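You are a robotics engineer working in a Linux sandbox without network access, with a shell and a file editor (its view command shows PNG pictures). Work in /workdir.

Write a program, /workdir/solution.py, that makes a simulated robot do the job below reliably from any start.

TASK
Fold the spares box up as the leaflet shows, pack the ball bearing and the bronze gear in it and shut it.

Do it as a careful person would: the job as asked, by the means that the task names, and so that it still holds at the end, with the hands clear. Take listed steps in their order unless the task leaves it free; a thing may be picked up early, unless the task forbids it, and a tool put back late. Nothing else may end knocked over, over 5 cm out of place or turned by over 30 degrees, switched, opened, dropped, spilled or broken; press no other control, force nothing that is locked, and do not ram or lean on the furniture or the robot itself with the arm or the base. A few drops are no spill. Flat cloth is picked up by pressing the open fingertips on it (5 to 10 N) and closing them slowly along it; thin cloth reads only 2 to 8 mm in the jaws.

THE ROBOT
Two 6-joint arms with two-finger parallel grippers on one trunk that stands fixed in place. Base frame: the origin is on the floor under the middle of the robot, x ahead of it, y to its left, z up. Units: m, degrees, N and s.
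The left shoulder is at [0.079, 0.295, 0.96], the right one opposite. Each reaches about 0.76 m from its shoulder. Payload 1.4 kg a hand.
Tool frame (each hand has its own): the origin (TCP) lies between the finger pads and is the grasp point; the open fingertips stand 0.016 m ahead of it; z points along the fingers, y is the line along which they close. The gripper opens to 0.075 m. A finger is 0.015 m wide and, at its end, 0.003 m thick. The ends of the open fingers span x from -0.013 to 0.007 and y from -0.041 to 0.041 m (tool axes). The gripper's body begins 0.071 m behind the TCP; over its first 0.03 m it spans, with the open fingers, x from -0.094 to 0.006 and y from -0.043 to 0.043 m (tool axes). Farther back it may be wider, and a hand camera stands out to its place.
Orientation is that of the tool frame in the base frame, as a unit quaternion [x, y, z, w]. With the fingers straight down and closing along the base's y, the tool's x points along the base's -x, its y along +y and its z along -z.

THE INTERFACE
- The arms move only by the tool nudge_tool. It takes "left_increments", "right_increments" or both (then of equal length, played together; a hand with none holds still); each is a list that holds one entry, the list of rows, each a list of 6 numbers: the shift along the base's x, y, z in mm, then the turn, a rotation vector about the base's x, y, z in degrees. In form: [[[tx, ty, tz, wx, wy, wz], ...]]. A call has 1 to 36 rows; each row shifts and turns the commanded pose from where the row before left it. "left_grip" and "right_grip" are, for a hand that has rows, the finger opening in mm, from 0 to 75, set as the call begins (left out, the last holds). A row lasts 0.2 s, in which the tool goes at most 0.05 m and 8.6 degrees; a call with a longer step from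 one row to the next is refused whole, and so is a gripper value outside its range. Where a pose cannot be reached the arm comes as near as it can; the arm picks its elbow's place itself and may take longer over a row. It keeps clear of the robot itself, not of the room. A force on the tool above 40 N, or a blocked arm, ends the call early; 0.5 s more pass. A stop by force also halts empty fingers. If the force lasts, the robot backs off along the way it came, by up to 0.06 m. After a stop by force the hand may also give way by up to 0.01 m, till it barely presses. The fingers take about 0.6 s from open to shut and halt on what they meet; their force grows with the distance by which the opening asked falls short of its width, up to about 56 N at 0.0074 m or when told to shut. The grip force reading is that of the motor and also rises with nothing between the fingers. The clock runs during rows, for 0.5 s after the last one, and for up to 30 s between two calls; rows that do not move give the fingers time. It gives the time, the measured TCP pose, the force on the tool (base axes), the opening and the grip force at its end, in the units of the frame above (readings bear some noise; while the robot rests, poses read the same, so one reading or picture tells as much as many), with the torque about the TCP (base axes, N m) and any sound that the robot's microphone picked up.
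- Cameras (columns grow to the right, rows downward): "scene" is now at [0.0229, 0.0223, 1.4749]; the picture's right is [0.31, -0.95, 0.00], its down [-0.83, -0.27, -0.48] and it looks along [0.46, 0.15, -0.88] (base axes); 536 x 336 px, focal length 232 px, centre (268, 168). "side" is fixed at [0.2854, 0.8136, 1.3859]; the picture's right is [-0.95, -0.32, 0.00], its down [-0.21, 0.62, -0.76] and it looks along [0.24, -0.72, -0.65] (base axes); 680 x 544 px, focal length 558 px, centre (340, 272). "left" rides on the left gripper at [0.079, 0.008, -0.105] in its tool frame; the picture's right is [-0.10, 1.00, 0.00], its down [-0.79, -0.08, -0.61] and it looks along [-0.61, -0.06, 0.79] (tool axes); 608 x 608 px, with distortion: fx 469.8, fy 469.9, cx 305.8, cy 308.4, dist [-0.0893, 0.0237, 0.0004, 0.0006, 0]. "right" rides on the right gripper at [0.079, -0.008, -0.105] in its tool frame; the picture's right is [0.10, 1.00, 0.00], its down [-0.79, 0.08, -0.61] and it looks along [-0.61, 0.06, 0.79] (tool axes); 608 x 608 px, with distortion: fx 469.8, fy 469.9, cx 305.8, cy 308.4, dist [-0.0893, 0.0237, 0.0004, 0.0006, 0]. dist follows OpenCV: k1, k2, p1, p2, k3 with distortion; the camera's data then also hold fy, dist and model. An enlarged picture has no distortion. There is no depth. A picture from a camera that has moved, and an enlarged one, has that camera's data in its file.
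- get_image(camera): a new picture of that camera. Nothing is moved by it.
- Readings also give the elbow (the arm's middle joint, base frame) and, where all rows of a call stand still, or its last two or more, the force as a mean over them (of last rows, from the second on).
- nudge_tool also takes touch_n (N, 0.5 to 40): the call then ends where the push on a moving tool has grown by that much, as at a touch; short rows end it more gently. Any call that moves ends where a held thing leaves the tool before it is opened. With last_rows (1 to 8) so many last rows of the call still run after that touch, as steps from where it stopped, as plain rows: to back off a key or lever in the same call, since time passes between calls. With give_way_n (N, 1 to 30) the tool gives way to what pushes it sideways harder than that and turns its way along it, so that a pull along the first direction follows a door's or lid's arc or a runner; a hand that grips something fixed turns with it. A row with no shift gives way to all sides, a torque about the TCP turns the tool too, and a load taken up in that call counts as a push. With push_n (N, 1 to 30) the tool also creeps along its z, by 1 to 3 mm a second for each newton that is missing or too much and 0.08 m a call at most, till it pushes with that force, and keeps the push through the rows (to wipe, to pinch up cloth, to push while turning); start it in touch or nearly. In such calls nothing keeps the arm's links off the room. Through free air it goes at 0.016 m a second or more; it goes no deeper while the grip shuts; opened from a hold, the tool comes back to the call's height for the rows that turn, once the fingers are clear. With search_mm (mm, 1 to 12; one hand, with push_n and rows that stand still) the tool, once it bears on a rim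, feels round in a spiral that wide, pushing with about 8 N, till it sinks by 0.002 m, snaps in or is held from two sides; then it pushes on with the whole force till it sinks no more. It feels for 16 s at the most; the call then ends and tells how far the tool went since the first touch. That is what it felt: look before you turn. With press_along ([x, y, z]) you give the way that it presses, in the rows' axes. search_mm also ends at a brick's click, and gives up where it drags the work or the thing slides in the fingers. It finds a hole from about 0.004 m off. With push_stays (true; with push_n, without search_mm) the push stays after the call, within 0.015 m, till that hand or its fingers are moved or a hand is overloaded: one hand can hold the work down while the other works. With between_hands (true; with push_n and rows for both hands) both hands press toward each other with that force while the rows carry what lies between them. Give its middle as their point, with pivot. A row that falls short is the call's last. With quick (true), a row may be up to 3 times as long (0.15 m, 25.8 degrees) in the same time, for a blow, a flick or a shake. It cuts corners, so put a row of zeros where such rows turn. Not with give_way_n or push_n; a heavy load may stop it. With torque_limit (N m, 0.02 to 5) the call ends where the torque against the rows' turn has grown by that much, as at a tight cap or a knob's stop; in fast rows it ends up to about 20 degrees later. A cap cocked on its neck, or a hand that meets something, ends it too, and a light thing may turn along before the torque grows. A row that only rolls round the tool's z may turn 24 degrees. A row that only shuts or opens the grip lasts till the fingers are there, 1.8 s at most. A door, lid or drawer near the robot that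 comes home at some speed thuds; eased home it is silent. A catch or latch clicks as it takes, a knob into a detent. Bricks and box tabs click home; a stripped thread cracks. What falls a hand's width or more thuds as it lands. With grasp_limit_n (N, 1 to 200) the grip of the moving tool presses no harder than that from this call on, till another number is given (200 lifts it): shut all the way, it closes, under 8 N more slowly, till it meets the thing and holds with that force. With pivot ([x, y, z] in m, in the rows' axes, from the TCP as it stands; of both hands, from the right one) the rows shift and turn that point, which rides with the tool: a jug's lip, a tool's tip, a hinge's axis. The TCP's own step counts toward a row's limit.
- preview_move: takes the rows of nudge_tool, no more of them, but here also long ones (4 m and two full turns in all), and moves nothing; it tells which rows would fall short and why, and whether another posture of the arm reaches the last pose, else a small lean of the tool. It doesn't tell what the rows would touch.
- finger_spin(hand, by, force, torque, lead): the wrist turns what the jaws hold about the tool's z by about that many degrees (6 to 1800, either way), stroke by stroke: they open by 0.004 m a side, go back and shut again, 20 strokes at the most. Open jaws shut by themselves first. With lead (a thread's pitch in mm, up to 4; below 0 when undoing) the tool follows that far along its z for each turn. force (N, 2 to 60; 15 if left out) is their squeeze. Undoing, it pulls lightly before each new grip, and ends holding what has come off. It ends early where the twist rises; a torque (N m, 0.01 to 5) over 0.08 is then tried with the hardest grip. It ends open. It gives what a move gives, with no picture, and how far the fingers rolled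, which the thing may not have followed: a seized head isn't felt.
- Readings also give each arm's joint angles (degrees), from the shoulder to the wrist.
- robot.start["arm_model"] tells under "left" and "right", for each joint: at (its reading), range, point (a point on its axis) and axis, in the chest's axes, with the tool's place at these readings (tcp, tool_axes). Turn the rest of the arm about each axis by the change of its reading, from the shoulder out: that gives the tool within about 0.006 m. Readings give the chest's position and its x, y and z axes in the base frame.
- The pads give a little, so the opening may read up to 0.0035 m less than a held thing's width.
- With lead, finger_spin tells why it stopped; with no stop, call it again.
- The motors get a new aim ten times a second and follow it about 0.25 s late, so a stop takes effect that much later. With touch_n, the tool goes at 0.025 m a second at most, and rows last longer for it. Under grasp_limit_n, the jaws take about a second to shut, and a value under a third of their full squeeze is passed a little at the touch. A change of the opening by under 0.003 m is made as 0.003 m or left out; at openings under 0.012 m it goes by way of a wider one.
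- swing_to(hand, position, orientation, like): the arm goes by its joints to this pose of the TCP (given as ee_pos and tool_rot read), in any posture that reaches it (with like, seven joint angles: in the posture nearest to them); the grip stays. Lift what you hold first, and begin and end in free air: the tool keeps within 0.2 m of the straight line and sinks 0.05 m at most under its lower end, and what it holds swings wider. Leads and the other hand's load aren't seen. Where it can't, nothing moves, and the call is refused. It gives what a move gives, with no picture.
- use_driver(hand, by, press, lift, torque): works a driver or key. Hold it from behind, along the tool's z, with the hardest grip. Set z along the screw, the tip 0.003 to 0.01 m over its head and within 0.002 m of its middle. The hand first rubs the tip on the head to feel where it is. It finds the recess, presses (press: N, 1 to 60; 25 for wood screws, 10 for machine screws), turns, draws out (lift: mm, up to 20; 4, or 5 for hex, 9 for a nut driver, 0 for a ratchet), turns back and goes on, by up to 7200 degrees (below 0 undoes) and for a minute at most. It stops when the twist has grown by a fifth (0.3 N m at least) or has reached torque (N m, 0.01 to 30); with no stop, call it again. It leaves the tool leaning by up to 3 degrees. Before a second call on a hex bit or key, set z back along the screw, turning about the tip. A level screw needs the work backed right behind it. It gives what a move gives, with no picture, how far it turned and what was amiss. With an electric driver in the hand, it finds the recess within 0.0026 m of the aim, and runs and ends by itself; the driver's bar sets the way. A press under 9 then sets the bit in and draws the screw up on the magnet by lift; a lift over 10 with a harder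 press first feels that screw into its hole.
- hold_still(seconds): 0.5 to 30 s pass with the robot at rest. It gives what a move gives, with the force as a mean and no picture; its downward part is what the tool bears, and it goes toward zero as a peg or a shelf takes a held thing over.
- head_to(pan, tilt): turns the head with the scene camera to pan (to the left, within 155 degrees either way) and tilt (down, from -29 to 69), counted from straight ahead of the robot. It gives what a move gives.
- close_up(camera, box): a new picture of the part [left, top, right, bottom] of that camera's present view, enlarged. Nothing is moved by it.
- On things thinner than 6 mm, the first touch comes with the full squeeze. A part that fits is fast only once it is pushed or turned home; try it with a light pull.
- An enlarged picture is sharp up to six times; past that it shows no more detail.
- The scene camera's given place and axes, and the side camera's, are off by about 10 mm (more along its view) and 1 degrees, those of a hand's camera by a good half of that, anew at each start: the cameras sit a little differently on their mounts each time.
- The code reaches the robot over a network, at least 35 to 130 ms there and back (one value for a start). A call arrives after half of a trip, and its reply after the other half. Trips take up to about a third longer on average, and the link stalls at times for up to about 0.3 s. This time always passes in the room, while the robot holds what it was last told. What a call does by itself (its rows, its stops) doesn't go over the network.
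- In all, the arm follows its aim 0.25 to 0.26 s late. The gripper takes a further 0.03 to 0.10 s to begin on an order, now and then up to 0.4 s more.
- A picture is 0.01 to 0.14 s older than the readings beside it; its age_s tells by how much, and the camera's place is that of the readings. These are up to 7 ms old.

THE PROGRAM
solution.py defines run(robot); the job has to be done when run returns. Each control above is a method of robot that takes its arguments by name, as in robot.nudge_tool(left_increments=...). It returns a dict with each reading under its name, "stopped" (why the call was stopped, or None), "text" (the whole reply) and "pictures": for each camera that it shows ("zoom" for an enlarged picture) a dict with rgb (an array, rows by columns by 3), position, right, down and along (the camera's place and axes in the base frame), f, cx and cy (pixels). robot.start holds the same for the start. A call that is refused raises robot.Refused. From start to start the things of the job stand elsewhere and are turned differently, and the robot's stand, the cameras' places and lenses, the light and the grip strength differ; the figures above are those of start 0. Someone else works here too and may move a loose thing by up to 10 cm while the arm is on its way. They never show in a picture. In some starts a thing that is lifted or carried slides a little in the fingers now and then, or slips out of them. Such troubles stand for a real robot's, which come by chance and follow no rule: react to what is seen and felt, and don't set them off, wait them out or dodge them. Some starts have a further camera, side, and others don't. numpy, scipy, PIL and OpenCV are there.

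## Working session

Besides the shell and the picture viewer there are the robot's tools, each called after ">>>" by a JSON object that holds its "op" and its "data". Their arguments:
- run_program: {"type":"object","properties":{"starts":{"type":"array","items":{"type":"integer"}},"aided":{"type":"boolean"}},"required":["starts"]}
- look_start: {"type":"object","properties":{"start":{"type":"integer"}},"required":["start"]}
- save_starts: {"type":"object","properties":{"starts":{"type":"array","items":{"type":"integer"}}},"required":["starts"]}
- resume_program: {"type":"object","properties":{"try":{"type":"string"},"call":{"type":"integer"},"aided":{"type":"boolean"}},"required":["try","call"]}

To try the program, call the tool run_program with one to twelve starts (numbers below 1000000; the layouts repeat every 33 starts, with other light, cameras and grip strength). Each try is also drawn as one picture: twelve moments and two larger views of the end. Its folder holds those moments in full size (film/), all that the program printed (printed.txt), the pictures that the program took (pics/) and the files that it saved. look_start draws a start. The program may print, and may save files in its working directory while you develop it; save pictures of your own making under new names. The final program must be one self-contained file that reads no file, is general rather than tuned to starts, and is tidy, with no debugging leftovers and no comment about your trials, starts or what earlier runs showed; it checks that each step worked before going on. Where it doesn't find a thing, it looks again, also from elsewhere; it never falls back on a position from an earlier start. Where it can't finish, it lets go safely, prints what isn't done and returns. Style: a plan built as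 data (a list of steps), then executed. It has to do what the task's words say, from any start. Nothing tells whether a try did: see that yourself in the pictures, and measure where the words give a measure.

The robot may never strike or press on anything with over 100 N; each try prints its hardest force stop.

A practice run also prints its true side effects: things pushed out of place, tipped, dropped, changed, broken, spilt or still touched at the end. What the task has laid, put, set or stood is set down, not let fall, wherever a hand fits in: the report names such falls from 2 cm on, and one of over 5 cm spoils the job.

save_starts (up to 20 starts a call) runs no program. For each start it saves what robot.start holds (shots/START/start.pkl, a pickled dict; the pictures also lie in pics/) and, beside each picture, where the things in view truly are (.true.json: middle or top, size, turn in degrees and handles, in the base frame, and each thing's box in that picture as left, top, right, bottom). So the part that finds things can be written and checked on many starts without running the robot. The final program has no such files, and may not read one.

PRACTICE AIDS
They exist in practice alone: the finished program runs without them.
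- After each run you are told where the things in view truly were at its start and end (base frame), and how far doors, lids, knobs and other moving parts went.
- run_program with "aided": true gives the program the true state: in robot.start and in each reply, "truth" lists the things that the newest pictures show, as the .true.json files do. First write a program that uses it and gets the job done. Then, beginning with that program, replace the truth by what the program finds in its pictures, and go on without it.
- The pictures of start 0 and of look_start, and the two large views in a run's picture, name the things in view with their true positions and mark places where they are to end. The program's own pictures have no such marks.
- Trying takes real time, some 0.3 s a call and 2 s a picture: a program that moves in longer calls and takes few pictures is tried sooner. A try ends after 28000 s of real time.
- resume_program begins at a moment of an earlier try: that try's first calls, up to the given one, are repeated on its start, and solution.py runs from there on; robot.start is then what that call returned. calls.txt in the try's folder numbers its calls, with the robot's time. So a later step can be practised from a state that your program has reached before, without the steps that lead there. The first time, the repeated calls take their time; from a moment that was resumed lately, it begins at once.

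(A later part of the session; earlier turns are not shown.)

View /workdir/runs/080_start6/film.png

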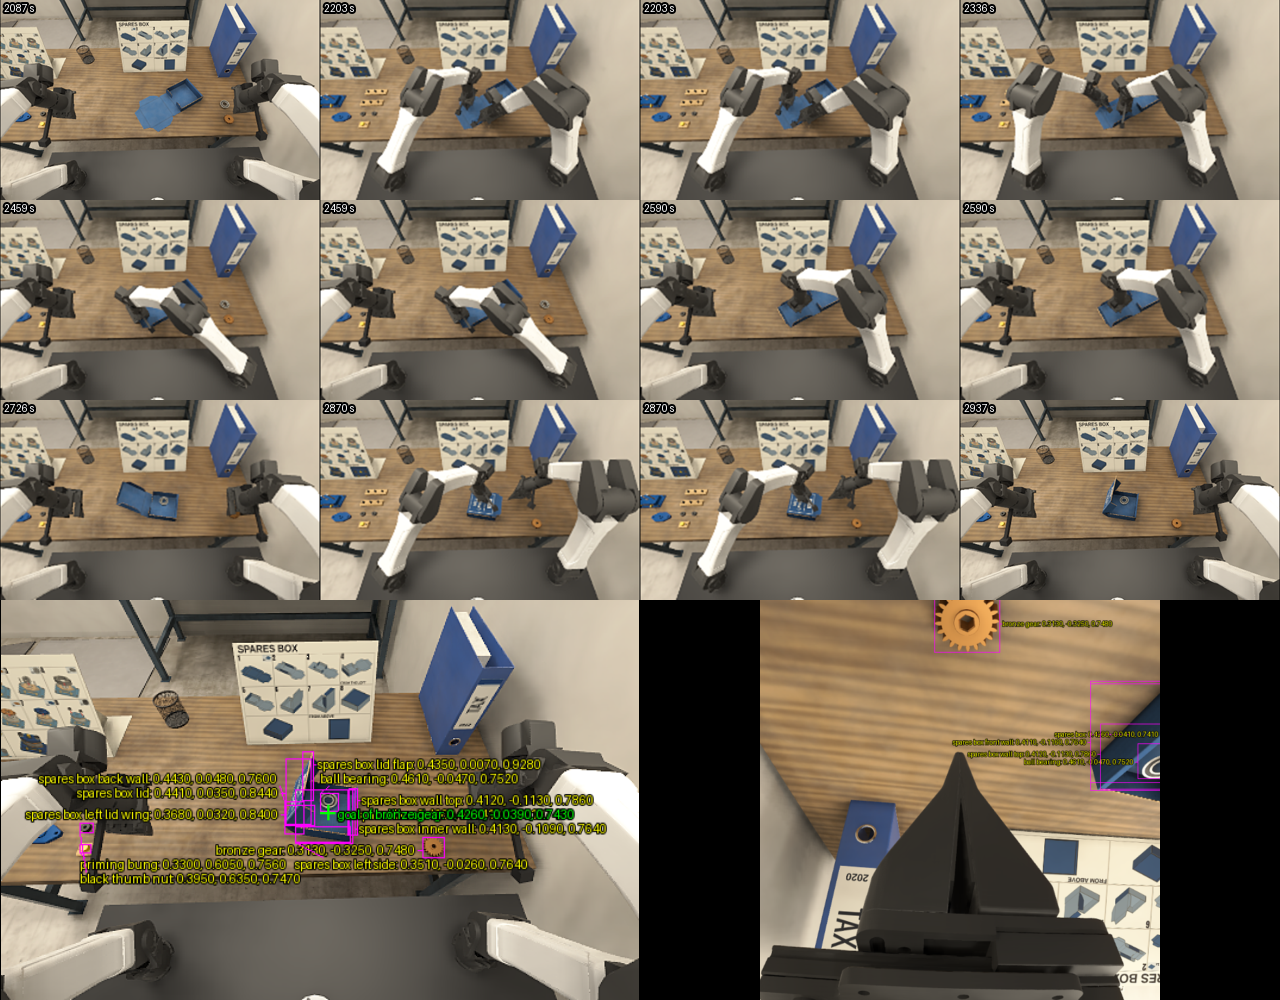

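```bash
cd /workdir; cat dev/g_ops.py
```

```text
# ---------------------------------------------------------------- paths on the card

SPRING = 0.54                          # share of its deepest fold that a crease keeps
MOMENT = 1.4                           # N mm that a crease resists with, per mm of its length
DRAG = 11                              # N with which the card is pressed to slide it
SLIDING = 56                           # angle between a panel and the hand's level from which its edge slides on the pad
# Stages of the front wall's roll: angles of the wall, its top and the inner wall; how far the finger reaches past the
# edge; the jaws' opening; the hand's outward lean; the force outward and upward.
ROLL = (((9, 10, 9), 9, 0, 22, (-2.6, 1)), ((21, 11, 10), 12, 0, 20, (-2.8, 0.5)), ((36, 12, 11), 15, 0, 17, (-2.3, 0)),
        ((54, 12, 11), 17, 20, 15, (-2.2, 0)), ((74, 10, 10), 18, 42, 15, (-1.8, 0)), ((90, 12, 11), 18, 42, 15, (-2.5, -1)),
        ((91, 30, 14), 18, 42, 15, (-3.5, -3)), ((91, 48, 14), 18, 42, 15, (-2, -4.5)), ((90, 66, 14), 18, 42, 15, (-0.5, -6)),
        ((90, 82, 14), 18, 42, 15, (0, -7)), ((90, 90, 42), 16, 29, 12, (-3, -8)), ((90, 90, 62), 13, 22, 6, (-4, -6)))
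# Stages of the lid's way: the back wall's angle, the lid's, and how far from the lid's crease the finger pushes.
SHUTTING = ((48, 4, 100), (62, 8, 70), (77, 10, 48), (90, 12, 38), (90, 30, 44), (90, 50, 58), (90, 61, 80), (90, 66, 105),
            (90, 76, 105), (90, 80, 105), (90, 90, 105))
PAD = vec(-3, 0, -9)                   # where the pads hold a thing, from the middle of the fingertips
FRONT_EARS = ["left front ear", "right front ear"]


def other(side):
    return HANDS[1 - HANDS.index(side)]


def leaning(R):
    return np.degrees(np.arccos(np.clip(-R[..., 2, 2], -1, 1)))


def grid(*ranges):
    return [a.ravel().astype(float) for a in np.meshgrid(*ranges)]


def stacked(ways):
    """Waypoints, each given for many paths, as arrays over the paths and their waypoints."""
    count = max(len(way[0]) for way in ways)
    return [np.stack([np.broadcast_to((*way, NO_LOAD)[k], (count, *shape)) for way in ways], 1)
            for k, shape in enumerate([(3,), (3, 3), (6,)])]


def backed(way, by=70, rise=1.0):
    """A waypoint in free air, back along the fingers and upward."""
    p, R = way[:2]
    return p + by * unit(rise * EZ - R[..., 2]), R


def crease_moment(name):
    _, low, high = extent(name)
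    return MOMENT * (high - low)


def bending(name, rest, angle):
    """The moment that it takes to fold a crease from its angle of rest on to this one."""
    return crease_moment(name) * np.clip((angle - rest) / (rest / SPRING - rest + 8) - rest / 250, 0, 1)


def carried(name):
    """A panel and all that hang on it."""
    return [name] + [panel for child in PANELS if PANELS[child][0] == name for panel in carried(child)]


def lowest_corner(R):
    """The lower corner of a fingertip, from its middle."""
    return R[..., 0] * np.where(R[..., 2, :1] > 0, FIN_EDGE[0], FIN_FRONT)


def spanning(box, name, s, level, angle, force=0, rise=0, shift=0):
    """Waypoints of jaws that span a panel from its crease to its edge, one finger on the card and one beside it,
    and turn with it."""
    origin, axes = box.crease(name)
    turn = rot(-angle * axes[:, 1])
    R = turn @ rot(np.degrees(2.7 / span(name)) * axes[:, 1]) @ level
    middle = vecs(span(name) / 2, s, 0.1) @ axes.T - lowest_corner(level)[..., 2:] * EZ
    p = origin + middle @ turn.T + rise * EZ + shift * axes[:, 0]
    if not angle:
        return p, R, push(-force * EZ, lowest_corner(R))
    bending = np.r_[0, 0, 0, -min(angle / 13, 1) * crease_moment(name) * axes[:, 1]]
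    return p, R, push(-force * EZ - axes[:, 0], (vecs(0, s, 0) @ axes.T - middle @ turn.T + lowest_corner(R)) * [1, 1, 0] - (p * EZ)) + bending


def pinching(box, name, s, level, inset, roll, gap, force=0, rise=0):
    """Waypoints of open jaws whose inner finger stands so far inside a crease, while the outer one is rolled up."""
    origin, axes = box.crease(name)
    R = rot(-roll * axes[:, 1]) @ level
    across = R[..., 1] * np.sign(R[..., 1] @ axes[:, 0])[..., None] * gap / 2
    corner = lowest_corner(R)
    p = origin + vecs(-inset, s, CARD / 2 + 2.5 * sind(roll) + rise) @ axes.T + across - corner[..., 2:] * EZ
    return p, R, push(-force * EZ, corner - across) + np.r_[0, 0, 0, -min(roll / 20, 1) * crease_moment(name) * axes[:, 1]] * (force > 0)


def span(name):
    return {"inner wall": 42, "wall top": 48.7}.get(name, extent(name)[0])


def stroke(length, start, most):
    """Stages (inset, roll, opening, the panel's angle) in which jaws draw a panel up from its angle of rest.

    While the panel meets the outer finger steeply its edge sticks, and the hand rolls with it; then the edge slides."""
    inset = 68 - length * cosd(start)
    stages = [(inset, 0, 68, start)]
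    rolls = np.arange(0, most + 0.1, 0.5)
    while stages[-1][1] < most - 3 and stages[-1][3] - stages[-1][1] < SLIDING:
        inset, gap = stages[-1][0] - 0.8, stages[-1][2] - 3.05
        slants = np.degrees(np.arcsin(np.minimum(sind(start) + inset / length * sind(rolls), 0.99)))
        k = np.abs(length * cosd(slants) + inset * cosd(rolls) - gap).argmin()
        stages.append((inset, rolls[k], gap, rolls[k] + slants[k]))
    while SLIDING - 4 < stages[-1][3] - stages[-1][1] < 74:
        inset, roll, gap, _ = stages[-1]
        roll, gap = min(roll + 6, most), gap - 5.5
        stages.append((inset, roll, gap, roll + np.degrees(np.arccos((gap - inset * cosd(roll)) / length))))
    return stages


def clamping(box, name, r, s, slant, flip):
    """Jaws round a panel, their tips r from its crease and s along it; slant turns the fingers in its plane."""
    origin, axes = box.panel(name)
    R = hand_axes(-vecs(cosd(slant), sind(slant), 0), vecs(-flip * sind(slant), flip * cosd(slant), 0))
    return origin + vecs(r, s, 0) @ axes.T, axes @ R


def pushing(box, name, about, overlap, s, R, moment=0, thrust=0, gap=0):
    """Waypoints at which the (inner) finger reaches so far past a panel's edge and pushes it from outside to fold the
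    crease named by about, with a thrust toward that crease; and by what angle the finger overhangs the edge."""
    origin, axes = box.panel(name)
    hinge, ground = box.crease(about)
    edge = origin + vecs(span(name), s, -CARD / 2) @ axes.T
    rise = np.degrees(np.arctan2(-axes[2, 0], -axes[2, 2])) + 180
    upright = axes @ rot(-max(90 - rise, 0) * EY if rise < 300 else (rise - 450) * EY)
    points = finger_points(0, 1)
    if gap:
        points[:, 1] = np.minimum(points[:, 1], 0) - gap / 2
    mirror = vecs(1, np.sign(R[..., 1] @ cross(axes[:, 1], EZ) + 1e-9), 1)
    points = points * mirror[:, None] @ inverse(R) @ upright
    tip = points[:, finger_points(0, 1)[:, 2] == 0, 0].min(1)

    def leads(overlap):
        return points[..., 2] - 3 * np.maximum(points[..., 0] - tip[:, None] - overlap, 0)

    lead = leads(overlap).max(1)
    weight = np.exp(leads(overlap) - lead[:, None])
    contact = (points * weight[..., None]).sum(1) / weight.sum(1)[:, None]
    p = edge - vecs(overlap + tip, contact[:, 1], lead) @ upright.T
    contact = contact @ upright.T
    lever = p + contact - hinge
    lever -= ground[:, 1] * (lever @ ground[:, 1])[:, None]
    force = moment * cross(lever, ground[:, 1]) / dot(lever, lever)[:, None] - thrust * unit(lever)
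    return (p, R, push(force, contact)), np.degrees(np.arctan2(leads(overlap + 6).max(1) - leads(overlap - 3).max(1), 9))


def touching(box, name, r, s, R):
    """Where shut fingers touch a panel's outer face with their tips r from its crease: the fingertips' place, the point
    of touch from there, and how far that is from the crease."""
    origin, axes = box.panel(name)
    skin = FINGER_SKIN @ (inverse(R) @ axes).astype(np.float32)
    lead = skin[..., 2] - 2 * np.maximum(skin[..., 0] + r - span(name), 0)
    weight = np.exp(lead - lead.max(1, keepdims=True))
    contact = (weight[:, None] @ skin)[:, 0] / weight.sum(1)[:, None]
    return origin + vecs(r, s - contact[:, 1], -CARD / 2 - lead.max(1)) @ axes.T, contact @ axes.T, r + contact[:, 0]


class Hands:
    def __init__(self, rig, box):
        self.rig, self.box = rig, box
        self.back_x = 680
        self.things = {}

    def room(self, points):
        x, z = points[..., 0], points[..., 2]
        body = np.hypot(np.maximum(x - 175, 0), np.maximum(z - 145, 0))
        return np.minimum(self.back_x + 0.4 * z - x, body)

    def obstacles(self, box, touched):
        """Points of the raised panels and the loose things: those to keep clear of, and those that may be touched."""
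        return [np.concatenate([box.raised_points([name for name in PANELS if (name in touched) == which])]
                               + [place + thing_points(name) for name, place in self.things.items() if (name in touched) == which])
                for which in (False, True)]

    def ways(self, side, ways, gaps, boxes, touched, **options):
        return Ways(self.rig.arms[side], self, *stacked(ways), gaps, boxes, touched, **options)

    def withdraw(self):
        """Let go and take both hands up and away, wherever they are."""
        for side, arm in sorted(self.rig.arms.items(), key=lambda item: -item[1].pose()[0][2]):
            p, R = arm.pose()
            arm.trim = np.zeros(6)
            for ways in ([(p, R)], [(p + max(75 - p[2], 15) * EZ, R)]):
                try:
                    self.rig.go(side, *ways, speed=80, grip=min(arm.gap + 14, 75) if arm.gap > 1 else None)
                except Failed:
                    pass
            self.park(side)

    def park(self, *sides):
        self.rig.travel({side: self.rig.arms[side].solve(*PARKED[side]) for side in sides or HANDS})
        for side in sides or HANDS:
            if not self.rig.arms[side].exact:
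                self.rig.renew(side)

    def enter(self, side, way, gap):
        self.rig.travel({side: self.rig.arms[side].solve(*way[:2])}, {side: gap})

    def alone(self, works):
        """The better hand for a job: rating, hand, path and the path's number."""
        choices = [(ways.score[0], ways.side, ways.path(0), ways.index[0]) for ways in map(works, HANDS) if len(ways.score)]
        return max(choices, key=lambda choice: choice[0], default=(-9, None, None, None))

    def pair(self, holds, works):
        """The same with the other hand holding; its path comes last."""
        best = -9, None, None, None, None
        for worker in sorted(map(works, HANDS), key=lambda ways: -ways.score[:40].sum()):
            if best[0] < 0.9 and len(worker.score) and worker.score[0] > best[0]:
                holder = holds(other(worker.side))
                score, i, k = best_pair(holder, worker) if len(holder.score) else (-9, 0, 0)
                if score > best[0]:
                    best = score, worker.side, worker.path(k), worker.index[k], holder.path(i)
        return best

    # ---- holding the card down

    def holds(self, side, spots, boxes, force=15, height=CARD, touched=()):
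        """Ways to press shut fingers on one of these spots of the base."""
        R = np.tile(HOLDS, (len(spots), 1, 1))
        corner = lowest(R)
        p = np.repeat([self.box.at("base", x, y, height) for x, y in spots], len(HOLDS), 0) - corner
        way = p, R, push(-force * EZ, corner)
        return self.ways(side, [backed(way)] + [way] * len(boxes) + [backed(way)], 0, boxes[:1] + boxes + boxes[-1:], touched,
                         merit=1.2 - leaning(R) / 80)

    def press(self, side, path):
        p, R, load = path[1]
        self.enter(side, path[0], 0)
        self.rig.go(side, (p + 5 * EZ, R), within=2)
        self.rig.go(side, (p, R), (p, R, load), speed=14)

    def lift(self, side, path):
        p, R = self.rig.arms[side].pose()
        self.rig.go(side, (p, path[-1][1]), (p + 8 * EZ, path[-1][1]), path[-1])
        self.park(side)

    def between(self, centre, yaw, count=4):
        """The box on its way to another place."""
        return [Box(self.box.centre[:2] + t * (centre - self.box.centre[:2]), self.box.yaw + t * wrap(yaw - self.box.yaw),
                    self.box.angles) for t in np.linspace(0, 1, count)]

    def drags(self, side, centre, yaw, spots):
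        """Ways to press the open fingers on the card and slide it to another place."""
        spot, heading, lean = grid(range(len(spots)), np.arange(0, 360, 15), np.arange(-30, 31, 10))
        boxes = self.between(centre, yaw)
        level = rot_z(heading) @ rot(vecs(0, lean, 0)) @ down(0)
        places = np.c_[spots, [CARD] * len(spots)][spot.astype(int)] - lowest_corner(level)
        ways = [(box.centre + places @ rot_z(box.yaw).T, rot_z(box.yaw) @ level) for box in boxes]
        slide = 0.33 * (ways[-1][0] - ways[0][0]) / (norm(ways[-1][0] - ways[0][0]) + 15)[:, None]
        pressed = [(p, R, push(DRAG * (slide * (k > 0) - EZ), lowest_corner(R))) for k, (p, R) in enumerate(ways)]
        return self.ways(side, [backed(ways[0])] + pressed + [backed(ways[-1])], 75, boxes[:1] + boxes + boxes[-1:], (),
                         merit=1.25 - np.abs(lean) / 80 - spot / 20, keep=1)

    def drag(self, centre, yaw, spots=((0, 0),)):
        score, side, path, _ = self.alone(lambda side: self.drags(side, vec(*centre), yaw, spots))
        log('drag', side, '%.2f' % score, desc(path))
        rig = self.rig
        self.enter(side, path[0], 75)
        rig.go(side, (path[1][0] + 5 * EZ, path[1][1]), within=2)
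        rig.go(side, path[1][:2], path[1], speed=14)
        rig.go(side, *path[2:-1], speed=50)
        p, R = rig.arms[side].pose()
        rig.go(side, (p, R, push(-DRAG * EZ)), (p, R), (p + 8 * EZ, R), path[-1])
        self.park(side)

    # ---- picking a flat panel off the table

    @staticmethod
    def middle(name):
        return 13 * PANELS[name][2][0] * ("wing" in name)

    def pinch_holds(self, name):
        """Places along a crease, and level hands that close across it."""
        s, heading, lean = grid((0,) if name == "wall top" else (0, 22, -22), (90, -90), (-8, -4, 0, 4, 8))
        level = self.box.crease(name)[1] @ rot(vecs(lean, 0, 0)) @ rot_z(heading) @ down(0)
        return s + self.middle(name), level, 1.2 - np.abs(lean) / 25 - np.abs(s) / 200

    def pinches(self, side, name, top):
        s, level, merit = self.pinch_holds(name)
        ways = [spanning(self.box, name, s, level, angle, force) for angle, force in ((0, 14), (top / 2, 10), (top, 5))]
        boxes = [self.box.folded({name: angle}) for angle in (0, 0, top / 2, top, top / 2)]
        return self.ways(side, [backed(ways[0])] + ways + [backed(ways[0], 80)], span(name) + vec(10, 0, 0, 0, 20), boxes,
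                         carried(name) + FRONT_EARS * (name == "wall top"), merit=merit, keep=1)

    def tighten(self, side, least, steps):
        """Shut the jaws in their smallest steps till they squeeze."""
        arm = self.rig.arms[side]
        for _ in range(steps):
            if arm.squeeze < least:
< truncated lines 291-459 >
... [1.3 - leaning(HOLDS) / 100], extent(name)[0]
        above = [(55 * box.panel(wall)[1][:, 0]) for box in (boxes[0], boxes[-1])]
        for box, angle in zip(boxes, angles):
            origin, axes = box.panel(name)
            up = np.sign(axes[2, 1])
            r, h, n = np.moveaxis(FINGER_SKIN @ (inverse(HOLDS) @ axes).astype(np.float32), -1, 0)
            r, h = r + length - 11, h * up + 10
            lead = n - 2 * np.max([r - length, h - 43, 0.9 * (h - 33) + 0.45 * (r - length), 0 * r], 0)
            weight = np.exp(lead - lead.max(1, keepdims=True))
            r, h = [(part * weight).sum(1) / weight.sum(1) for part in (r, h)]
            p = origin + vecs(length - 11, -13 * up, -CARD / 2 - lead.max(1)) @ axes.T
            p += np.maximum(8 - p[:, 2:] - lowest_corner(HOLDS)[:, 2:], 0) * up * axes[:, 1]
            ways.append((p, HOLDS, push(85 / r[:, None] * axes[:, 2] * (0 < len(ways) < 7))))
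            merit += [(r - 22) / 10, (0.85 - h / r * cosd(max(angle, 0))) / 0.3]
        return self.ways(side, [(ways[0][0] + above[0], HOLDS)] + ways + [(ways[-1][0] + above[1], HOLDS)], 0,
                         [self.box] * 2 + boxes[1:] + [self.box.folded({name: SPRING * top})], [name], merit=np.min(merit, 0))

    def fold_ear(self, name, top):
        y = np.sign(PANELS[name][1][1])
        spots = [(x, -y * far) for x in (0, 40, -40) for far in (40, 100)]
        score, side, path, _, hold = self.pair(lambda side: self.holds(side, spots, [self.box]), lambda side: self.ear_sweeps(side, name, top))
        log('ear', name, side, '%.2f' % score, desc(path[1:2]), desc(hold))
        rig = self.rig
        self.press(other(side), hold)
        self.enter(side, path[0], 0)
        rig.settle(side, within=2.5)
        rig.go(side, path[1], within=2)
        for way in path[2:-3]:
            rig.follow(side, [way], most=3)
            self.spy('push', side, cam=side)
        rig.note(rig.robot.hold_still(seconds=15))
        rig.arms[side].trim = np.zeros(6)
        rig.go(side, *path[-3:])
        self.park(side)
        self.lift(other(side), hold)

    def front_hands(self):
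        """Places along the front crease, and hands that close across it, by how far they lean outward."""
        s, heading, slant = grid((0, 10, -10), (90, -90), np.arange(-12, 13, 6))
        axes = self.box.crease("front wall")[1]
        return (s, lambda lean: axes @ rot(vecs(0, lean, 0)) @ rot(vecs(slant, 0, 0)) @ rot_z(heading) @ down(0),
                1.25 - np.abs(slant) / 40 - np.abs(s) / 100)

    def front_box(self, wall, top, inner):
        return self.box.folded({"front wall": wall, "wall top": top, "inner wall": inner})

    def roll_stages(self):
        """The stages of ROLL that are still ahead."""
        wall, top, inner = [self.box.angles[name] for name in carried("front wall")]
        return [(angles[0], max(angles[1], top + min(angles[1], 14)), max(angles[2], inner + 1.4 * min(angles[2], 14)), *rest)
                for angles, *rest in ROLL if angles[0] > wall + 6]

    def front_rolls(self, side):
        """Ways to push the front wall up, turn the inner wall over the ears and shut the jaws on both."""
        s, hand, merit = self.front_hands()
        origin, axes = self.box.crease("front wall")
        stages = self.roll_stages()
        boxes = [self.box]
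        overlap = min(14, self.box.at("inner wall", 0, -170, 0)[2] - 2)
        ways = [(pushing(self.box, "inner wall", "front wall", overlap, s, hand(22))[0][0] + 7 * axes[:, 0], hand(22))]
        for *angles, overlap, gap, lean, force in stages:
            boxes.append(self.front_box(*angles))
            way = pushing(boxes[-1], "inner wall", "front wall", overlap, s, hand(lean), gap=gap)[0]
            ways.append((*way[:2], push(force[0] * axes[:, 0] + force[1] * EZ)))
        boxes.append(self.front_box(90, 90, 90))
        ways.append((origin + vecs(-3.3, s, 13) @ axes.T, hand(0), push(-3 * axes[:, 0] - 2 * EZ)))
        gaps = [0, 0] + [stage[4] for stage in stages] + [10, 34]
        return self.ways(side, [backed(ways[0])] + ways + [backed(ways[-1])], gaps, boxes[:1] + boxes + boxes[-1:],
                         carried("front wall") + FRONT_EARS, merit=merit)

    def roll_front(self):
        spots = [(x, y) for x in (0, 30, -30) for y in (30, 50)]
        score, side, path, _, hold = self.pair(lambda side: self.holds(side, spots, [self.box]), self.front_rolls)
        log('roll', side, '%.2f' % score, desc(path[1:2]), desc(hold))
        rig, arm, (p, R, _) = self.rig, self.rig.arms[side], path[1]
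        self.press(other(side), hold)
        self.enter(side, path[0], 0)
        rig.go(side, (p + 5 * EZ, R), within=2)
        rig.go(side, path[1], within=1.5)
        rig.go(side, (p - 10 * self.box.crease("front wall")[1][:, 0], R, push(-2 * self.box.crease("front wall")[1][:, 0])), speed=20)
        self.spy('under', side, cam=side)
        for way, gap in zip(path[2:-1], [stage[4] for stage in self.roll_stages()] + [14]):
            with suppress(Slipped):
                rig.follow(side, [way], grip=gap, most=3 if gap else 1, speed=40)
            self.spy('g%d' % gap, side, cam=side)
        rig.grip(side, 0, grasp_limit_n=200)
        self.spy('shut', side, cam=side)
        arm.trim = np.zeros(6)
        rig.grip(side, 30)
        rig.go(side, arm.pose())
        self.spy('open', side, cam=side)
        rig.go(side, path[-1])
        self.park(side)
        self.lift(other(side), hold)

    def seat(self, x):
        score, side, path, _ = self.alone(lambda side: self.holds(side, [(x, -71.5)], [self.box], 20, 49.5, carried("front wall") + FRONT_EARS))
        log('seat', side, '%.2f' % score, desc(path[1:2]))
        self.press(side, path)
        self.spy('pressed', side, cam=side)
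        self.rig.note(self.rig.robot.hold_still(seconds=3))
        log(self.rig.reply['text'])
        self.lift(side, path)

    def lid_lifts(self, side, top):
        """Ways to raise the back wall by the lid's flap. The flap is bent back a little, which keeps the lid straight."""
        r, s, flip, slant = grid((17,), (0, 22, -22), (1, -1), np.arange(-32, 33, 8))
        flap, start = self.box.angles["lid flap"], self.box.angles["back wall"]
        walls = [*np.linspace(start, top, 5), 0.7 * top, 0.45 * top]
        bends = [0, 7, 14, 20, 24, 12, 0]
        boxes = [self.box.folded({"back wall": wall, "lid": self.box.angles["lid"] + bend / 5, "lid flap": flap - bend})
                 for wall, bend in zip(walls, bends)]
        ways = [(*clamping(box, "lid flap", r, s, slant, flip), push(min(bend / 10, 1.5) * box.panel("lid")[1][:, 2]))
                for box, bend in zip(boxes, bends)]
        return self.ways(side, [backed(ways[0])] + ways + [backed(ways[-1], 60, 0)], [40] + [3] * len(boxes) + [30],
                         boxes[:1] + boxes + boxes[-1:], ["lid flap"], merit=1.25 - np.abs(s) / 200 - np.abs(slant) / 120)

    def plan_lift(self, top):
        spots = [(x, y) for x in (0, 30, -30) for y in (-10, -30)]
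        return self.pair(lambda side: self.holds(side, spots, [self.box]), lambda side: self.lid_lifts(side, top))

    def lift_lid(self):
        for top in (84, 74, 64, 54):
            score, side, path, _, hold = self.plan_lift(top)
            if score > 0.6:
                break
        log('lift lid', top, side, '%.2f' % score, desc(path[1:2]), desc(path[5:6]), desc(hold))
        rig = self.rig
        self.press(other(side), hold)
        self.enter(side, path[0], 40)
        rig.go(side, path[1], within=1.5)
        rig.grip(side, 0, grasp_limit_n=200)
        for way in path[2:-3]:
            rig.go(side, way, speed=70)
            self.spy('lift', side)
        rig.note(rig.robot.hold_still(seconds=12))
        rig.go(side, *path[-3:-1], speed=90)
        rig.grip(side, 30)
        rig.go(side, path[-1])
        self.park(side)
        self.lift(other(side), hold)

    def lid_stages(self):
        """The stages of SHUTTING that are still ahead."""
        return [stage for stage in SHUTTING if stage[0] > min(self.box.angles["back wall"] + 8, 89)]

    def lid_sweeps(self, side):
        """Ways to push the back wall upright and the lid down with the shut fingers."""
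        s, twist, slant, apart, low, high = grid((0, 25, -25), np.arange(-180, 180, 15), (-24, -12, 0, 12, 24), (11, 22, 35), (34, 44), (56, 68, 82))
        wall, lid = self.box.angles["back wall"], self.box.angles["lid"]
        first = wall, lid, np.interp(wall + lid, (30, 70), (122, 60))
        stages = [(wall, max(lid, first[1] + 10), r) for wall, lid, r in self.lid_stages()]
        axes = self.box.crease("back wall")[1]
        hand = rot(vecs(slant, 0, 0)) @ rot_z(twist) @ down(0)
        ways, boxes, merit = [], [], [1.3 - np.abs(s) / 150 - np.abs(slant) / 120]
        for k, (wall, lid, r) in enumerate([first] + stages):
            boxes.append(self.box.folded({"back wall": wall, "lid": lid}))
            R = axes @ rot(vecs(0, 90 - np.clip(wall + lid - apart, low + max(45 - wall - lid, 0), high), 0)) @ hand
            p, contact, reach = touching(boxes[-1], "lid", r, s, R)
            inward = boxes[-1].panel("lid")[1][:, 2]
            force = 230 / (reach + 45 * (lid < 20)) * (k > 0)
            ways.append((p - 12 * inward * (k == 0), R, push(force[:, None] * inward, contact)))
            merit.append((25 + 99 * (wall + lid < 60) + r - reach) / 15)
        return self.ways(side, [backed(ways[0], 190 - first[2], 0)] + ways + [backed(ways[-1])], 0, boxes[:1] + boxes + boxes[-1:],
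                         ["lid", "lid flap"], merit=np.min(merit, 0))

    def tucks(self, side):
        """Ways to stand the shut fingers outside the front wall, and then to push the lid's flap in over it."""
        s, twist, slant, lean = grid((0, 20, -20), (75, 90, 105, -75, -90, -105), np.arange(-24, 25, 12), (28, 34, 40))
        axes = self.box.crease("front wall")[1]
        R = axes @ rot(vecs(0, lean, 0)) @ rot(vecs(slant, 0, 0)) @ rot_z(twist) @ down(0)
        tip = finger_points()[finger_points()[:, 2] == 0] @ inverse(R) @ axes
        ways = [(self.box.at("base", 0, y, z) + vecs(-tip[..., 0].min(1), s, -tip[..., 2].min(1)) @ axes.T, R)
                for y, z in ((-86, 33), (-79, 33), (-104, 45), (-104, 100))]
        boxes = [self.box.folded({"back wall": 90.5, "lid": lid}) for lid in (45, 66, 66, 66)]
        rest = min(self.box.angles["lid flap"], 85)
        for lid, flap in ((66, rest - 20), (66, rest + 12), (66, 102), (76, 105)):
            boxes.append(self.box.folded({"back wall": 90.5, "lid": lid, "lid flap": max(flap, rest)}))
            box = boxes[-1].folded({"lid flap": flap})
            p, contact, _ = touching(box, "lid flap", 27, -s, R)
            ways.append((p, R, push(np.clip((flap - rest) / 9, 0, 4.5) * box.panel("lid flap")[1][:, 2], contact)))
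        return self.ways(side, [backed(ways[0])] + ways + [backed(ways[-1], 90, 0)], 0, [self.box] + boxes + boxes[-1:],
                         carried("front wall") + FRONT_EARS + ["lid", "lid flap"],
                         merit=1.3 - np.abs(s) / 100 - np.abs(slant) / 80 - np.abs(cosd(twist)) - (lean - 28) / 100)

    def plan_shut(self):
        return self.pair(self.tucks, self.lid_sweeps)

    def shut(self):
        score, side, path, _, tuck = self.plan_shut()
        log('shut', side, '%.2f' % score, desc(path[1:2]), desc(path[-2:-1]), desc(tuck))
        rig, helper, outward = self.rig, other(side), self.box.crease("front wall")[1][:, 0]
        arm = rig.arms[side]
        self.enter(helper, tuck[0], 0)
        rig.go(helper, tuck[1], within=2)
        rig.go(helper, tuck[2], speed=20)
        self.enter(side, path[0], 0)
        rig.go(side, path[1], within=2.5)
        for way in path[2:-4] + path[-5:-4]:
            rig.follow(side, [way], most=2, speed=60)
            self.spy('push', side, helper)
        rig.go(helper, *tuck[3:6], within=2)
        self.spy('up', side, helper)
        for way in (tuck[6], tuck[7], tuck[7]):
            rig.follow(helper, [way], most=3, speed=30)
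            self.spy('tuck', side, helper)
        rig.move({side: [path[-4]], helper: [tuck[8]]}, speed=30)
        self.spy('both', side, helper)
        p, R, load = path[-3]
        for force in (2, 5, 8, 11):
            rig.press_on(helper, 3)
            rig.move({side: [(p, R, load + push(-force * EZ, lowest(R)))], helper: [tuck[8]]}, speed=30)
            self.spy('down', side, helper)
            if arm.pose()[0][2] < p[2] + 2:
                break
        rig.arms[helper].trim = np.zeros(6)
        rig.go(helper, (tuck[8][0] + 15 * outward + 3 * EZ, tuck[8][1]), tuck[-1])
        self.spy('out', side)
        p, R, load = path[-2]
        rig.go(side, (p, R, load), (p, R, load + push(-8 * EZ, lowest(R))), speed=25)
        self.spy('press', side)
        rig.note(rig.robot.hold_still(seconds=25))
        arm.trim = np.zeros(6)
        rig.go(side, (p, R), (p + 6 * EZ, R), path[-1], speed=60)
        self.park()

    # ---- moving the loose things

    def takes(self, side, name, places):
        """Ways to grip a thing from above and to set it down, level as it was, on one of these places."""
        width, height = THINGS[name]
        heading, lean, place, turn = grid(np.arange(-180, 180, 15), np.arange(-40, 41, 10), range(len(places)), np.arange(-60, 61, 20))
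        R0 = rot_z(heading) @ rot(vecs(0, lean, 0)) @ down(0)
        R1 = rot_z(turn) @ R0
        ends = [(foot - (R @ PAD) * [1, 1, 0] + (2.5 - lowest_corner(R)[:, 2:]) * EZ, R)
                for R, foot in ((R0, self.things[name]), (R1, np.array(places)[place.astype(int)]))]
        high = [(ends[k][0] + (62 - z) * EZ, ends[k][1]) for k, z in enumerate((self.things[name][2], places[0][2]))]
        ways = [high[0], ends[0], high[0], high[1], ends[1], high[1]]
        return self.ways(side, ways, [75, 75, width, width, width + 9, width + 9], [self.box] * 6, [name],
                         merit=1.3 - np.abs(lean) / 70 - np.abs(turn) / 300 - place / 30, keep=20)

    def move_thing(self, name, places):
        score, side, path, _ = self.alone(lambda side: self.takes(side, name, places))
        log('take', name, side, '%.2f' % score, desc(path[1:2]), desc(path[4:5]))
        rig, arm = self.rig, self.rig.arms[side]
        self.enter(side, path[0], 75)
        rig.go(side, (path[1][0] + 24 * EZ, path[1][1]), within=2)
        rig.go(side, path[1], within=1.5)
        rig.grip(side, 0, rows=6, grasp_limit_n=200)
        self.spy('gripped', side)
        weight = push(3 * EZ)
        rig.go(side, (*path[2][:2], weight), within=3)
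        rig.go(side, (*path[3][:2], weight), within=2)
        p, R = path[4][:2]
        rig.go(side, (p + 8 * EZ, R, weight), within=2)
        rig.go(side, (p, R, weight), (p, R, push(-3 * EZ)), speed=20)
        self.spy('set', side)
        rig.grip(side, THINGS[name][0] + 9)
        rig.go(side, (p + 20 * EZ, R), path[5])
        self.park(side)
```

```bash
cd /workdir; grep -n "take\|FAILED\|Slipped\|gripped\|packed\| set \|##" runs/079_start6/log.txt | cut -c1-250 | tail -22; sed -n '1305,1323p' runs/079_start6/calls.txt | cut -c1-230; sed -n 288,462p dev/g_ops.py
```

```text
29:   ## STOPPED stopped in row 2 (right hand): the held thing left the tool; the commanded pose is now the measured one
32:   ## STOPPED stopped in row 2 (right hand): the held thing left the tool; the commanded pose is now the measured one
35:   ## STOPPED stopped in row 2 (right hand): the held thing left the tool; the commanded pose is now the measured one
38:   ## STOPPED stopped in row 2 (right hand): the held thing left the tool; the commanded pose is now the measured one
41:   ## STOPPED stopped in row 1 (right hand): the held thing left the tool; the commanded pose is now the measured one
44:   ## STOPPED stopped in row 2 (right hand): the held thing left the tool; the commanded pose is now the measured one
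47:   ## STOPPED stopped in row 4 (right hand): the held thing left the tool; the commanded pose is now the measured one
70:take ball bearing right 1.18 hd -15 lean 10 az 165 hd -15 lean 10 az 165
72:take bronze gear right 1.33 hd -15 lean  0 az-180 hd -15 lean  0 az-180
73:   ## STOPPED stopped in row 5 (right hand): the held thing left the tool; the commanded pose is now the measured one
74:FAILED ^^^^^^^^^^^^^^^^^^^^^^^^^^^^^^^^^^^^
76:    raise (Slipped if slipped else Failed)("a move was stopped: " + reason)
77:<run_path>.Slipped: a move was stopped: stopped in row 5 (right hand): the held thing left the tool; the commanded pose is now the measured one
80:1322 2724 w932 *packed box [422, -41, 1] -10.0 RS 90 LS 90 RBE 96? LBE 93 RFE 90? LFE 90? FW 89 TOP 93 IW 86 BW 34 FLAP 63 RW 97 LW 94
81:== saved packed at call 1322
1305 2704.8 s nudge_tool
1306 2706.0 s nudge_tool
1307 2707.1 s nudge_tool
1308 2708.5 s nudge_tool
1309 2710.4 s nudge_tool
1310 2711.8 s nudge_tool
1311 2712.6 s nudge_tool
1312 2712.6 s close_up
1313 2714.0 s nudge_tool
1314 2715.4 s nudge_tool
1315 2717.1 s nudge_tool
1316 2717.9 s swing_to
1317 2719.2 s nudge_tool
1318 2720.6 s nudge_tool
1319 2723.6 s nudge_tool
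1320 2724.3 s swing_to
1321 2724.3 s close_up
1322 2724.4 s get_image
1323 2724.4 s close_up
        arm = self.rig.arms[side]
        for _ in range(steps):
            if arm.squeeze < least:
                self.rig.grip(side, arm.opening - 3.05, rows=2)
        return arm.squeeze > 2

    def lift_edge(self, side, name, s, level, top):
        """Pinch a flat panel between a finger pressed on it and one at its edge, and turn it up. Tells if it held."""
        rig, arm, gap = self.rig, self.rig.arms[side], span(name)

        def at(angle, force=0, **more):
            return spanning(self.box, name, s, level, angle, force, **more)

        rig.go(side, at(0, rise=4, shift=-3), within=1.5, grip=gap + 18, grasp_limit_n=200); t = []
        try:
            rig.go(side, at(0, shift=-3), at(0, 9, shift=-3), speed=12)
            for opening in gap + vec(12.6, 7.3, 2):
                rig.go(side, at(0, 9, shift=-5), grip=opening)
            shift = (arm.pose()[0] - at(0)[0]) @ self.box.crease(name)[1][:, 0]
            rig.go(side, at(0, 20, shift=shift), speed=12); t = ['%.1f g%.1f S%.0f' % (shift, arm.gap, arm.squeeze)]
            held = self.tighten(side, 4, 3); t.append('g%.1f S%.0f' % (arm.gap, arm.squeeze))
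            for angle, force, least in ((2, 20, 11), (13, 19, 7), (28, 17, 5), (top, 27 - top / 3, 0)):
                if held:
                    rig.go(side, at(angle, force, shift=shift), speed=30); t.append('%d: g%.1f S%.0f' % (angle, arm.gap, arm.squeeze))
                    held = self.tighten(side, least, 1); t[-1] += '>%.0f' % arm.squeeze
            log('   edge', ' | '.join(t))
        except Failed as e:
            held = False; log('   edge', e, ' | '.join(t))
        p, R = arm.pose()
        rig.go(side, (p + 3 * EZ, R), rest=1, grip=gap + 6)
        rig.go(side, (p + 14 * EZ, R), at(0, rise=32), grip=gap + 10)
        return held

    def draw_up(self, side, name, s, level, most):
        """Press one finger inside the crease of a panel that stands off the table, and draw it up with the other."""
        rig, arm = self.rig, self.rig.arms[side]
        stages = stroke(span(name), self.box.angles[name], most)

        def at(inset, roll, gap, force=0, rise=0):
            return pinching(self.box, name, s, level, inset, roll, gap, force, rise)

        inset, _, gap, start = stages[0]
        rig.go(side, at(inset + 1, 0, gap + 7, rise=span(name) * sind(start) + 10), grip=gap + 7)
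        rig.go(side, at(inset + 1, 0, gap + 7, rise=4), within=1.5)
        t = []
        try:
            rig.go(side, at(inset + 1, 0, gap + 7), at(inset + 1, 0, gap + 7, 18), speed=12)
            rig.go(side, at(inset, 0, gap + 2, 18), grip=gap + 2)
            if start < 40:
                self.tighten(side, 1.5, 2)
            more = min(arm.opening - gap, 0) if start < 40 else 0; t = ['%.0f: want %.1f g%.1f S%.0f' % (start, gap, arm.gap, arm.squeeze)]
            for inset, roll, gap, angle in stages[1:]:
                rig.go(side, at(inset + more, roll, gap + more, min(18, 27 - roll / 3)), grip=gap + more if arm.squeeze < 9 else None, speed=50)
                if DEBUG: rig.robot.get_image(camera=side); b = truth_box(rig.robot, self.box); p, R = arm.pose(); o, ax = b.crease(name); t.append('r%d th%d/%d a%d/%d S%.0f' % (roll, angle, b.angles[name], inset, (o - p + R[:, 1] * np.sign(R[:, 1] @ ax[:, 0]) * arm.gap / 2) @ ax[:, 0], arm.squeeze))
            self.spy('drawn', side)
            for _, _, gap, _ in stages[-2:0:-2]:
                if gap < inset + span(name) * cosd(SPRING * angle):
                    rig.go(side, at(inset + more, roll, gap + more, 14), grip=gap + more)
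        except Failed as e:
            t.append(str(e))
        log('   draw', ' | '.join(t))
        gap = min(inset + span(name) * cosd(SPRING * angle) + 9, 75)
        rig.go(side, at(inset, roll / 2, gap, 8), grip=gap)
        rig.go(side, at(inset, 0, gap), at(inset, 0, gap, rise=span(name) + 8))

    def pinch(self, name, enough):
        for roll in (52, 44, 38, 33, 28, 24):
            score, side, path, i = self.alone(lambda side: self.pinches(side, name, roll))
            if score > 0.5:
                break
        log('pinch', name, side, roll, '%.2f' % score, desc(path[1:2]))
        s, level = [part[i] for part in self.pinch_holds(name)[:2]]
        self.enter(side, path[0], span(name) + 18)
        for _ in range(8):
            if self.box.angles[name] < 20:
                self.lift_edge(side, name, s, level, roll)
            else:
                self.draw_up(side, name, s, level, roll)
            self.see('stroke')
            if enough():
                break
        self.rig.go(side, path[-1])
        self.park(side)

    # ---- folding a panel over

    def folds(self, side, name, top):
        """Ways to push a panel whose edge is off the table over to this angle, and to let it come back."""
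        R, s, start = HOLDS, self.middle(name), self.box.angles[name]
        bite = min(span(name) * sind(start) - 1, 16)
        angles = [start, *np.linspace(start + 16, top, 2 + int((top - start) / 22)), 0.75 * top, SPRING * top - 15]
        boxes = [self.box.folded({name: angle}) for angle in angles]
        first, overhang = pushing(boxes[0], name, name, bite, s, R)
        ways = [(first[0] + 6 * self.box.crease(name)[1][:, 0], R)]
        for box, angle in zip(boxes[1:], angles[1:]):
            moment = 0.85 * bending(name, start, angle)
            thrust = moment / span(name) / np.tan(np.radians(np.clip(angle + 12 - overhang, 20, 90)))
            ways.append(pushing(box, name, name, np.interp(angle, (55, 95), (bite, 13)), s, R, moment, thrust[:, None])[0])
        ways = [backed(ways[0])] + ways[:-2] + [way[:2] for way in ways[-2:]] + [backed(ways[-1], 60, 3)]
        return self.ways(side, ways, 0, boxes[:1] + boxes + [self.box.folded({name: SPRING * top})], carried(name),
                         merit=np.minimum(np.minimum(start + 8 - overhang, 3 * (bite - 3)) / 12, 1.3 - leaning(R) / 80))

    def plan_fold(self, name, top):
        parent, crease, out, _ = PANELS[name]
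        depth = 130 if "side" in name else 122
        along = vec(-out[1], out[0])
        spots = [crease + (self.middle(name) + s) * along - far * vec(*out) for s in (0, 25, -25) for far in (depth, depth - 14)]
        boxes = [self.box, self.box.folded({name: 90})]
        return self.pair(lambda side: self.holds(side, spots, boxes, 17), lambda side: self.folds(side, name, top))

    def fold(self, name, top, dwell=25):
        def raised():
            return span(name) * sind(min(self.box.angles[name], 90)) > 10.5

        if not raised():
            self.pinch(name, raised)
        score, side, path, _, hold = self.plan_fold(name, top)
        log('fold', name, side, '%.2f' % score, desc(path[1:2]), desc(hold))
        rig = self.rig
        self.press(other(side), hold)
        self.enter(side, path[0], 0)
        rig.go(side, path[1], within=1.5)
        self.spy('before', side, cam=side)
        for way in path[2:-3]:
            rig.follow(side, [way], speed=30, most=4)
            self.spy('push', side, cam=side)
        p, R, load = path[-4]
        origin, axes = self.box.crease(name)
        inward, force = self.box.folded({name: top}).panel(name)[1][:, 2], load
        for _ in range(5 * (dwell > 1)):
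            behind = (p - rig.arms[side].pose()[0]) @ inward
            if behind > 1:
                force = force + push(min(0.3 * behind, 2) * inward)
                rig.follow(side, [(p, R, force)], most=5)
                self.spy('more %.1f %.1f' % (behind, norm(force[:3])), side, cam=side)
        rig.go(side, (p, R, 0.6 * force))
        rig.note(rig.robot.hold_still(seconds=dwell))
        self.spy('dwelt', side, cam=side)
        rig.arms[side].trim = np.zeros(6)
        rig.go(side, *path[-3:])
        self.park(side)
        self.lift(other(side), hold)

    def carries(self, side, name, centre, yaw):
        """Ways to grip a standing wall and slide the box by it to another place."""
        r, s, flip, slant = grid((extent(name)[0] * 0.45,), (0, 25, -25), (1, -1), np.arange(-32, 33, 8))
        boxes = self.between(centre, yaw)
        ways = [clamping(box, name, r, s, slant, flip) for box in boxes]
        ways = [backed(ways[0]), ways[0]] + [(*way, push(-2 * EZ)) for way in ways[1:]] + [backed(ways[-1])]
        return self.ways(side, ways, [40] + [3] * len(boxes) + [30], boxes[:1] + boxes + boxes[-1:], carried(name),
                         merit=1.25 - np.abs(s) / 200 - np.abs(slant) / 120, keep=1)

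    def carry(self, names, centre, yaw):
        score, side, path, _ = max((self.alone(lambda side: self.carries(side, name, vec(*centre), yaw)) for name in names),
                                   key=lambda choice: choice[0])
        log('carry', side, '%.2f' % score)
        self.enter(side, path[0], 40)
        self.rig.go(side, path[1], within=1.5)
        self.rig.grip(side, 0, grasp_limit_n=200)
        self.rig.go(side, *path[2:-1], speed=70)
        self.rig.grip(side, 30)
        self.rig.go(side, path[-1])
        self.park(side)

    # ---- pushing panels over

    def ear_sweeps(self, side, name, top):
        """Ways to push an ear round with the shut fingers, so low down at first that its wall stays as it is."""
        wall, start = PANELS[name][0], self.box.angles[name]
        angles = [start - 14, *np.linspace(start + 16, top, 6), 0.8 * top, SPRING * top - 14]
        boxes = [self.box.folded({name: angle, wall: self.box.angles[wall] + 14 * min(cosd(angle), 0)}) for angle in angles]
        ways, merit, length = [], [1.3 - leaning(HOLDS) / 100], extent(name)[0]
        above = [(55 * box.panel(wall)[1][:, 0]) for box in (boxes[0], boxes[-1])]
        for box, angle in zip(boxes, angles):
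            origin, axes = box.panel(name)
```

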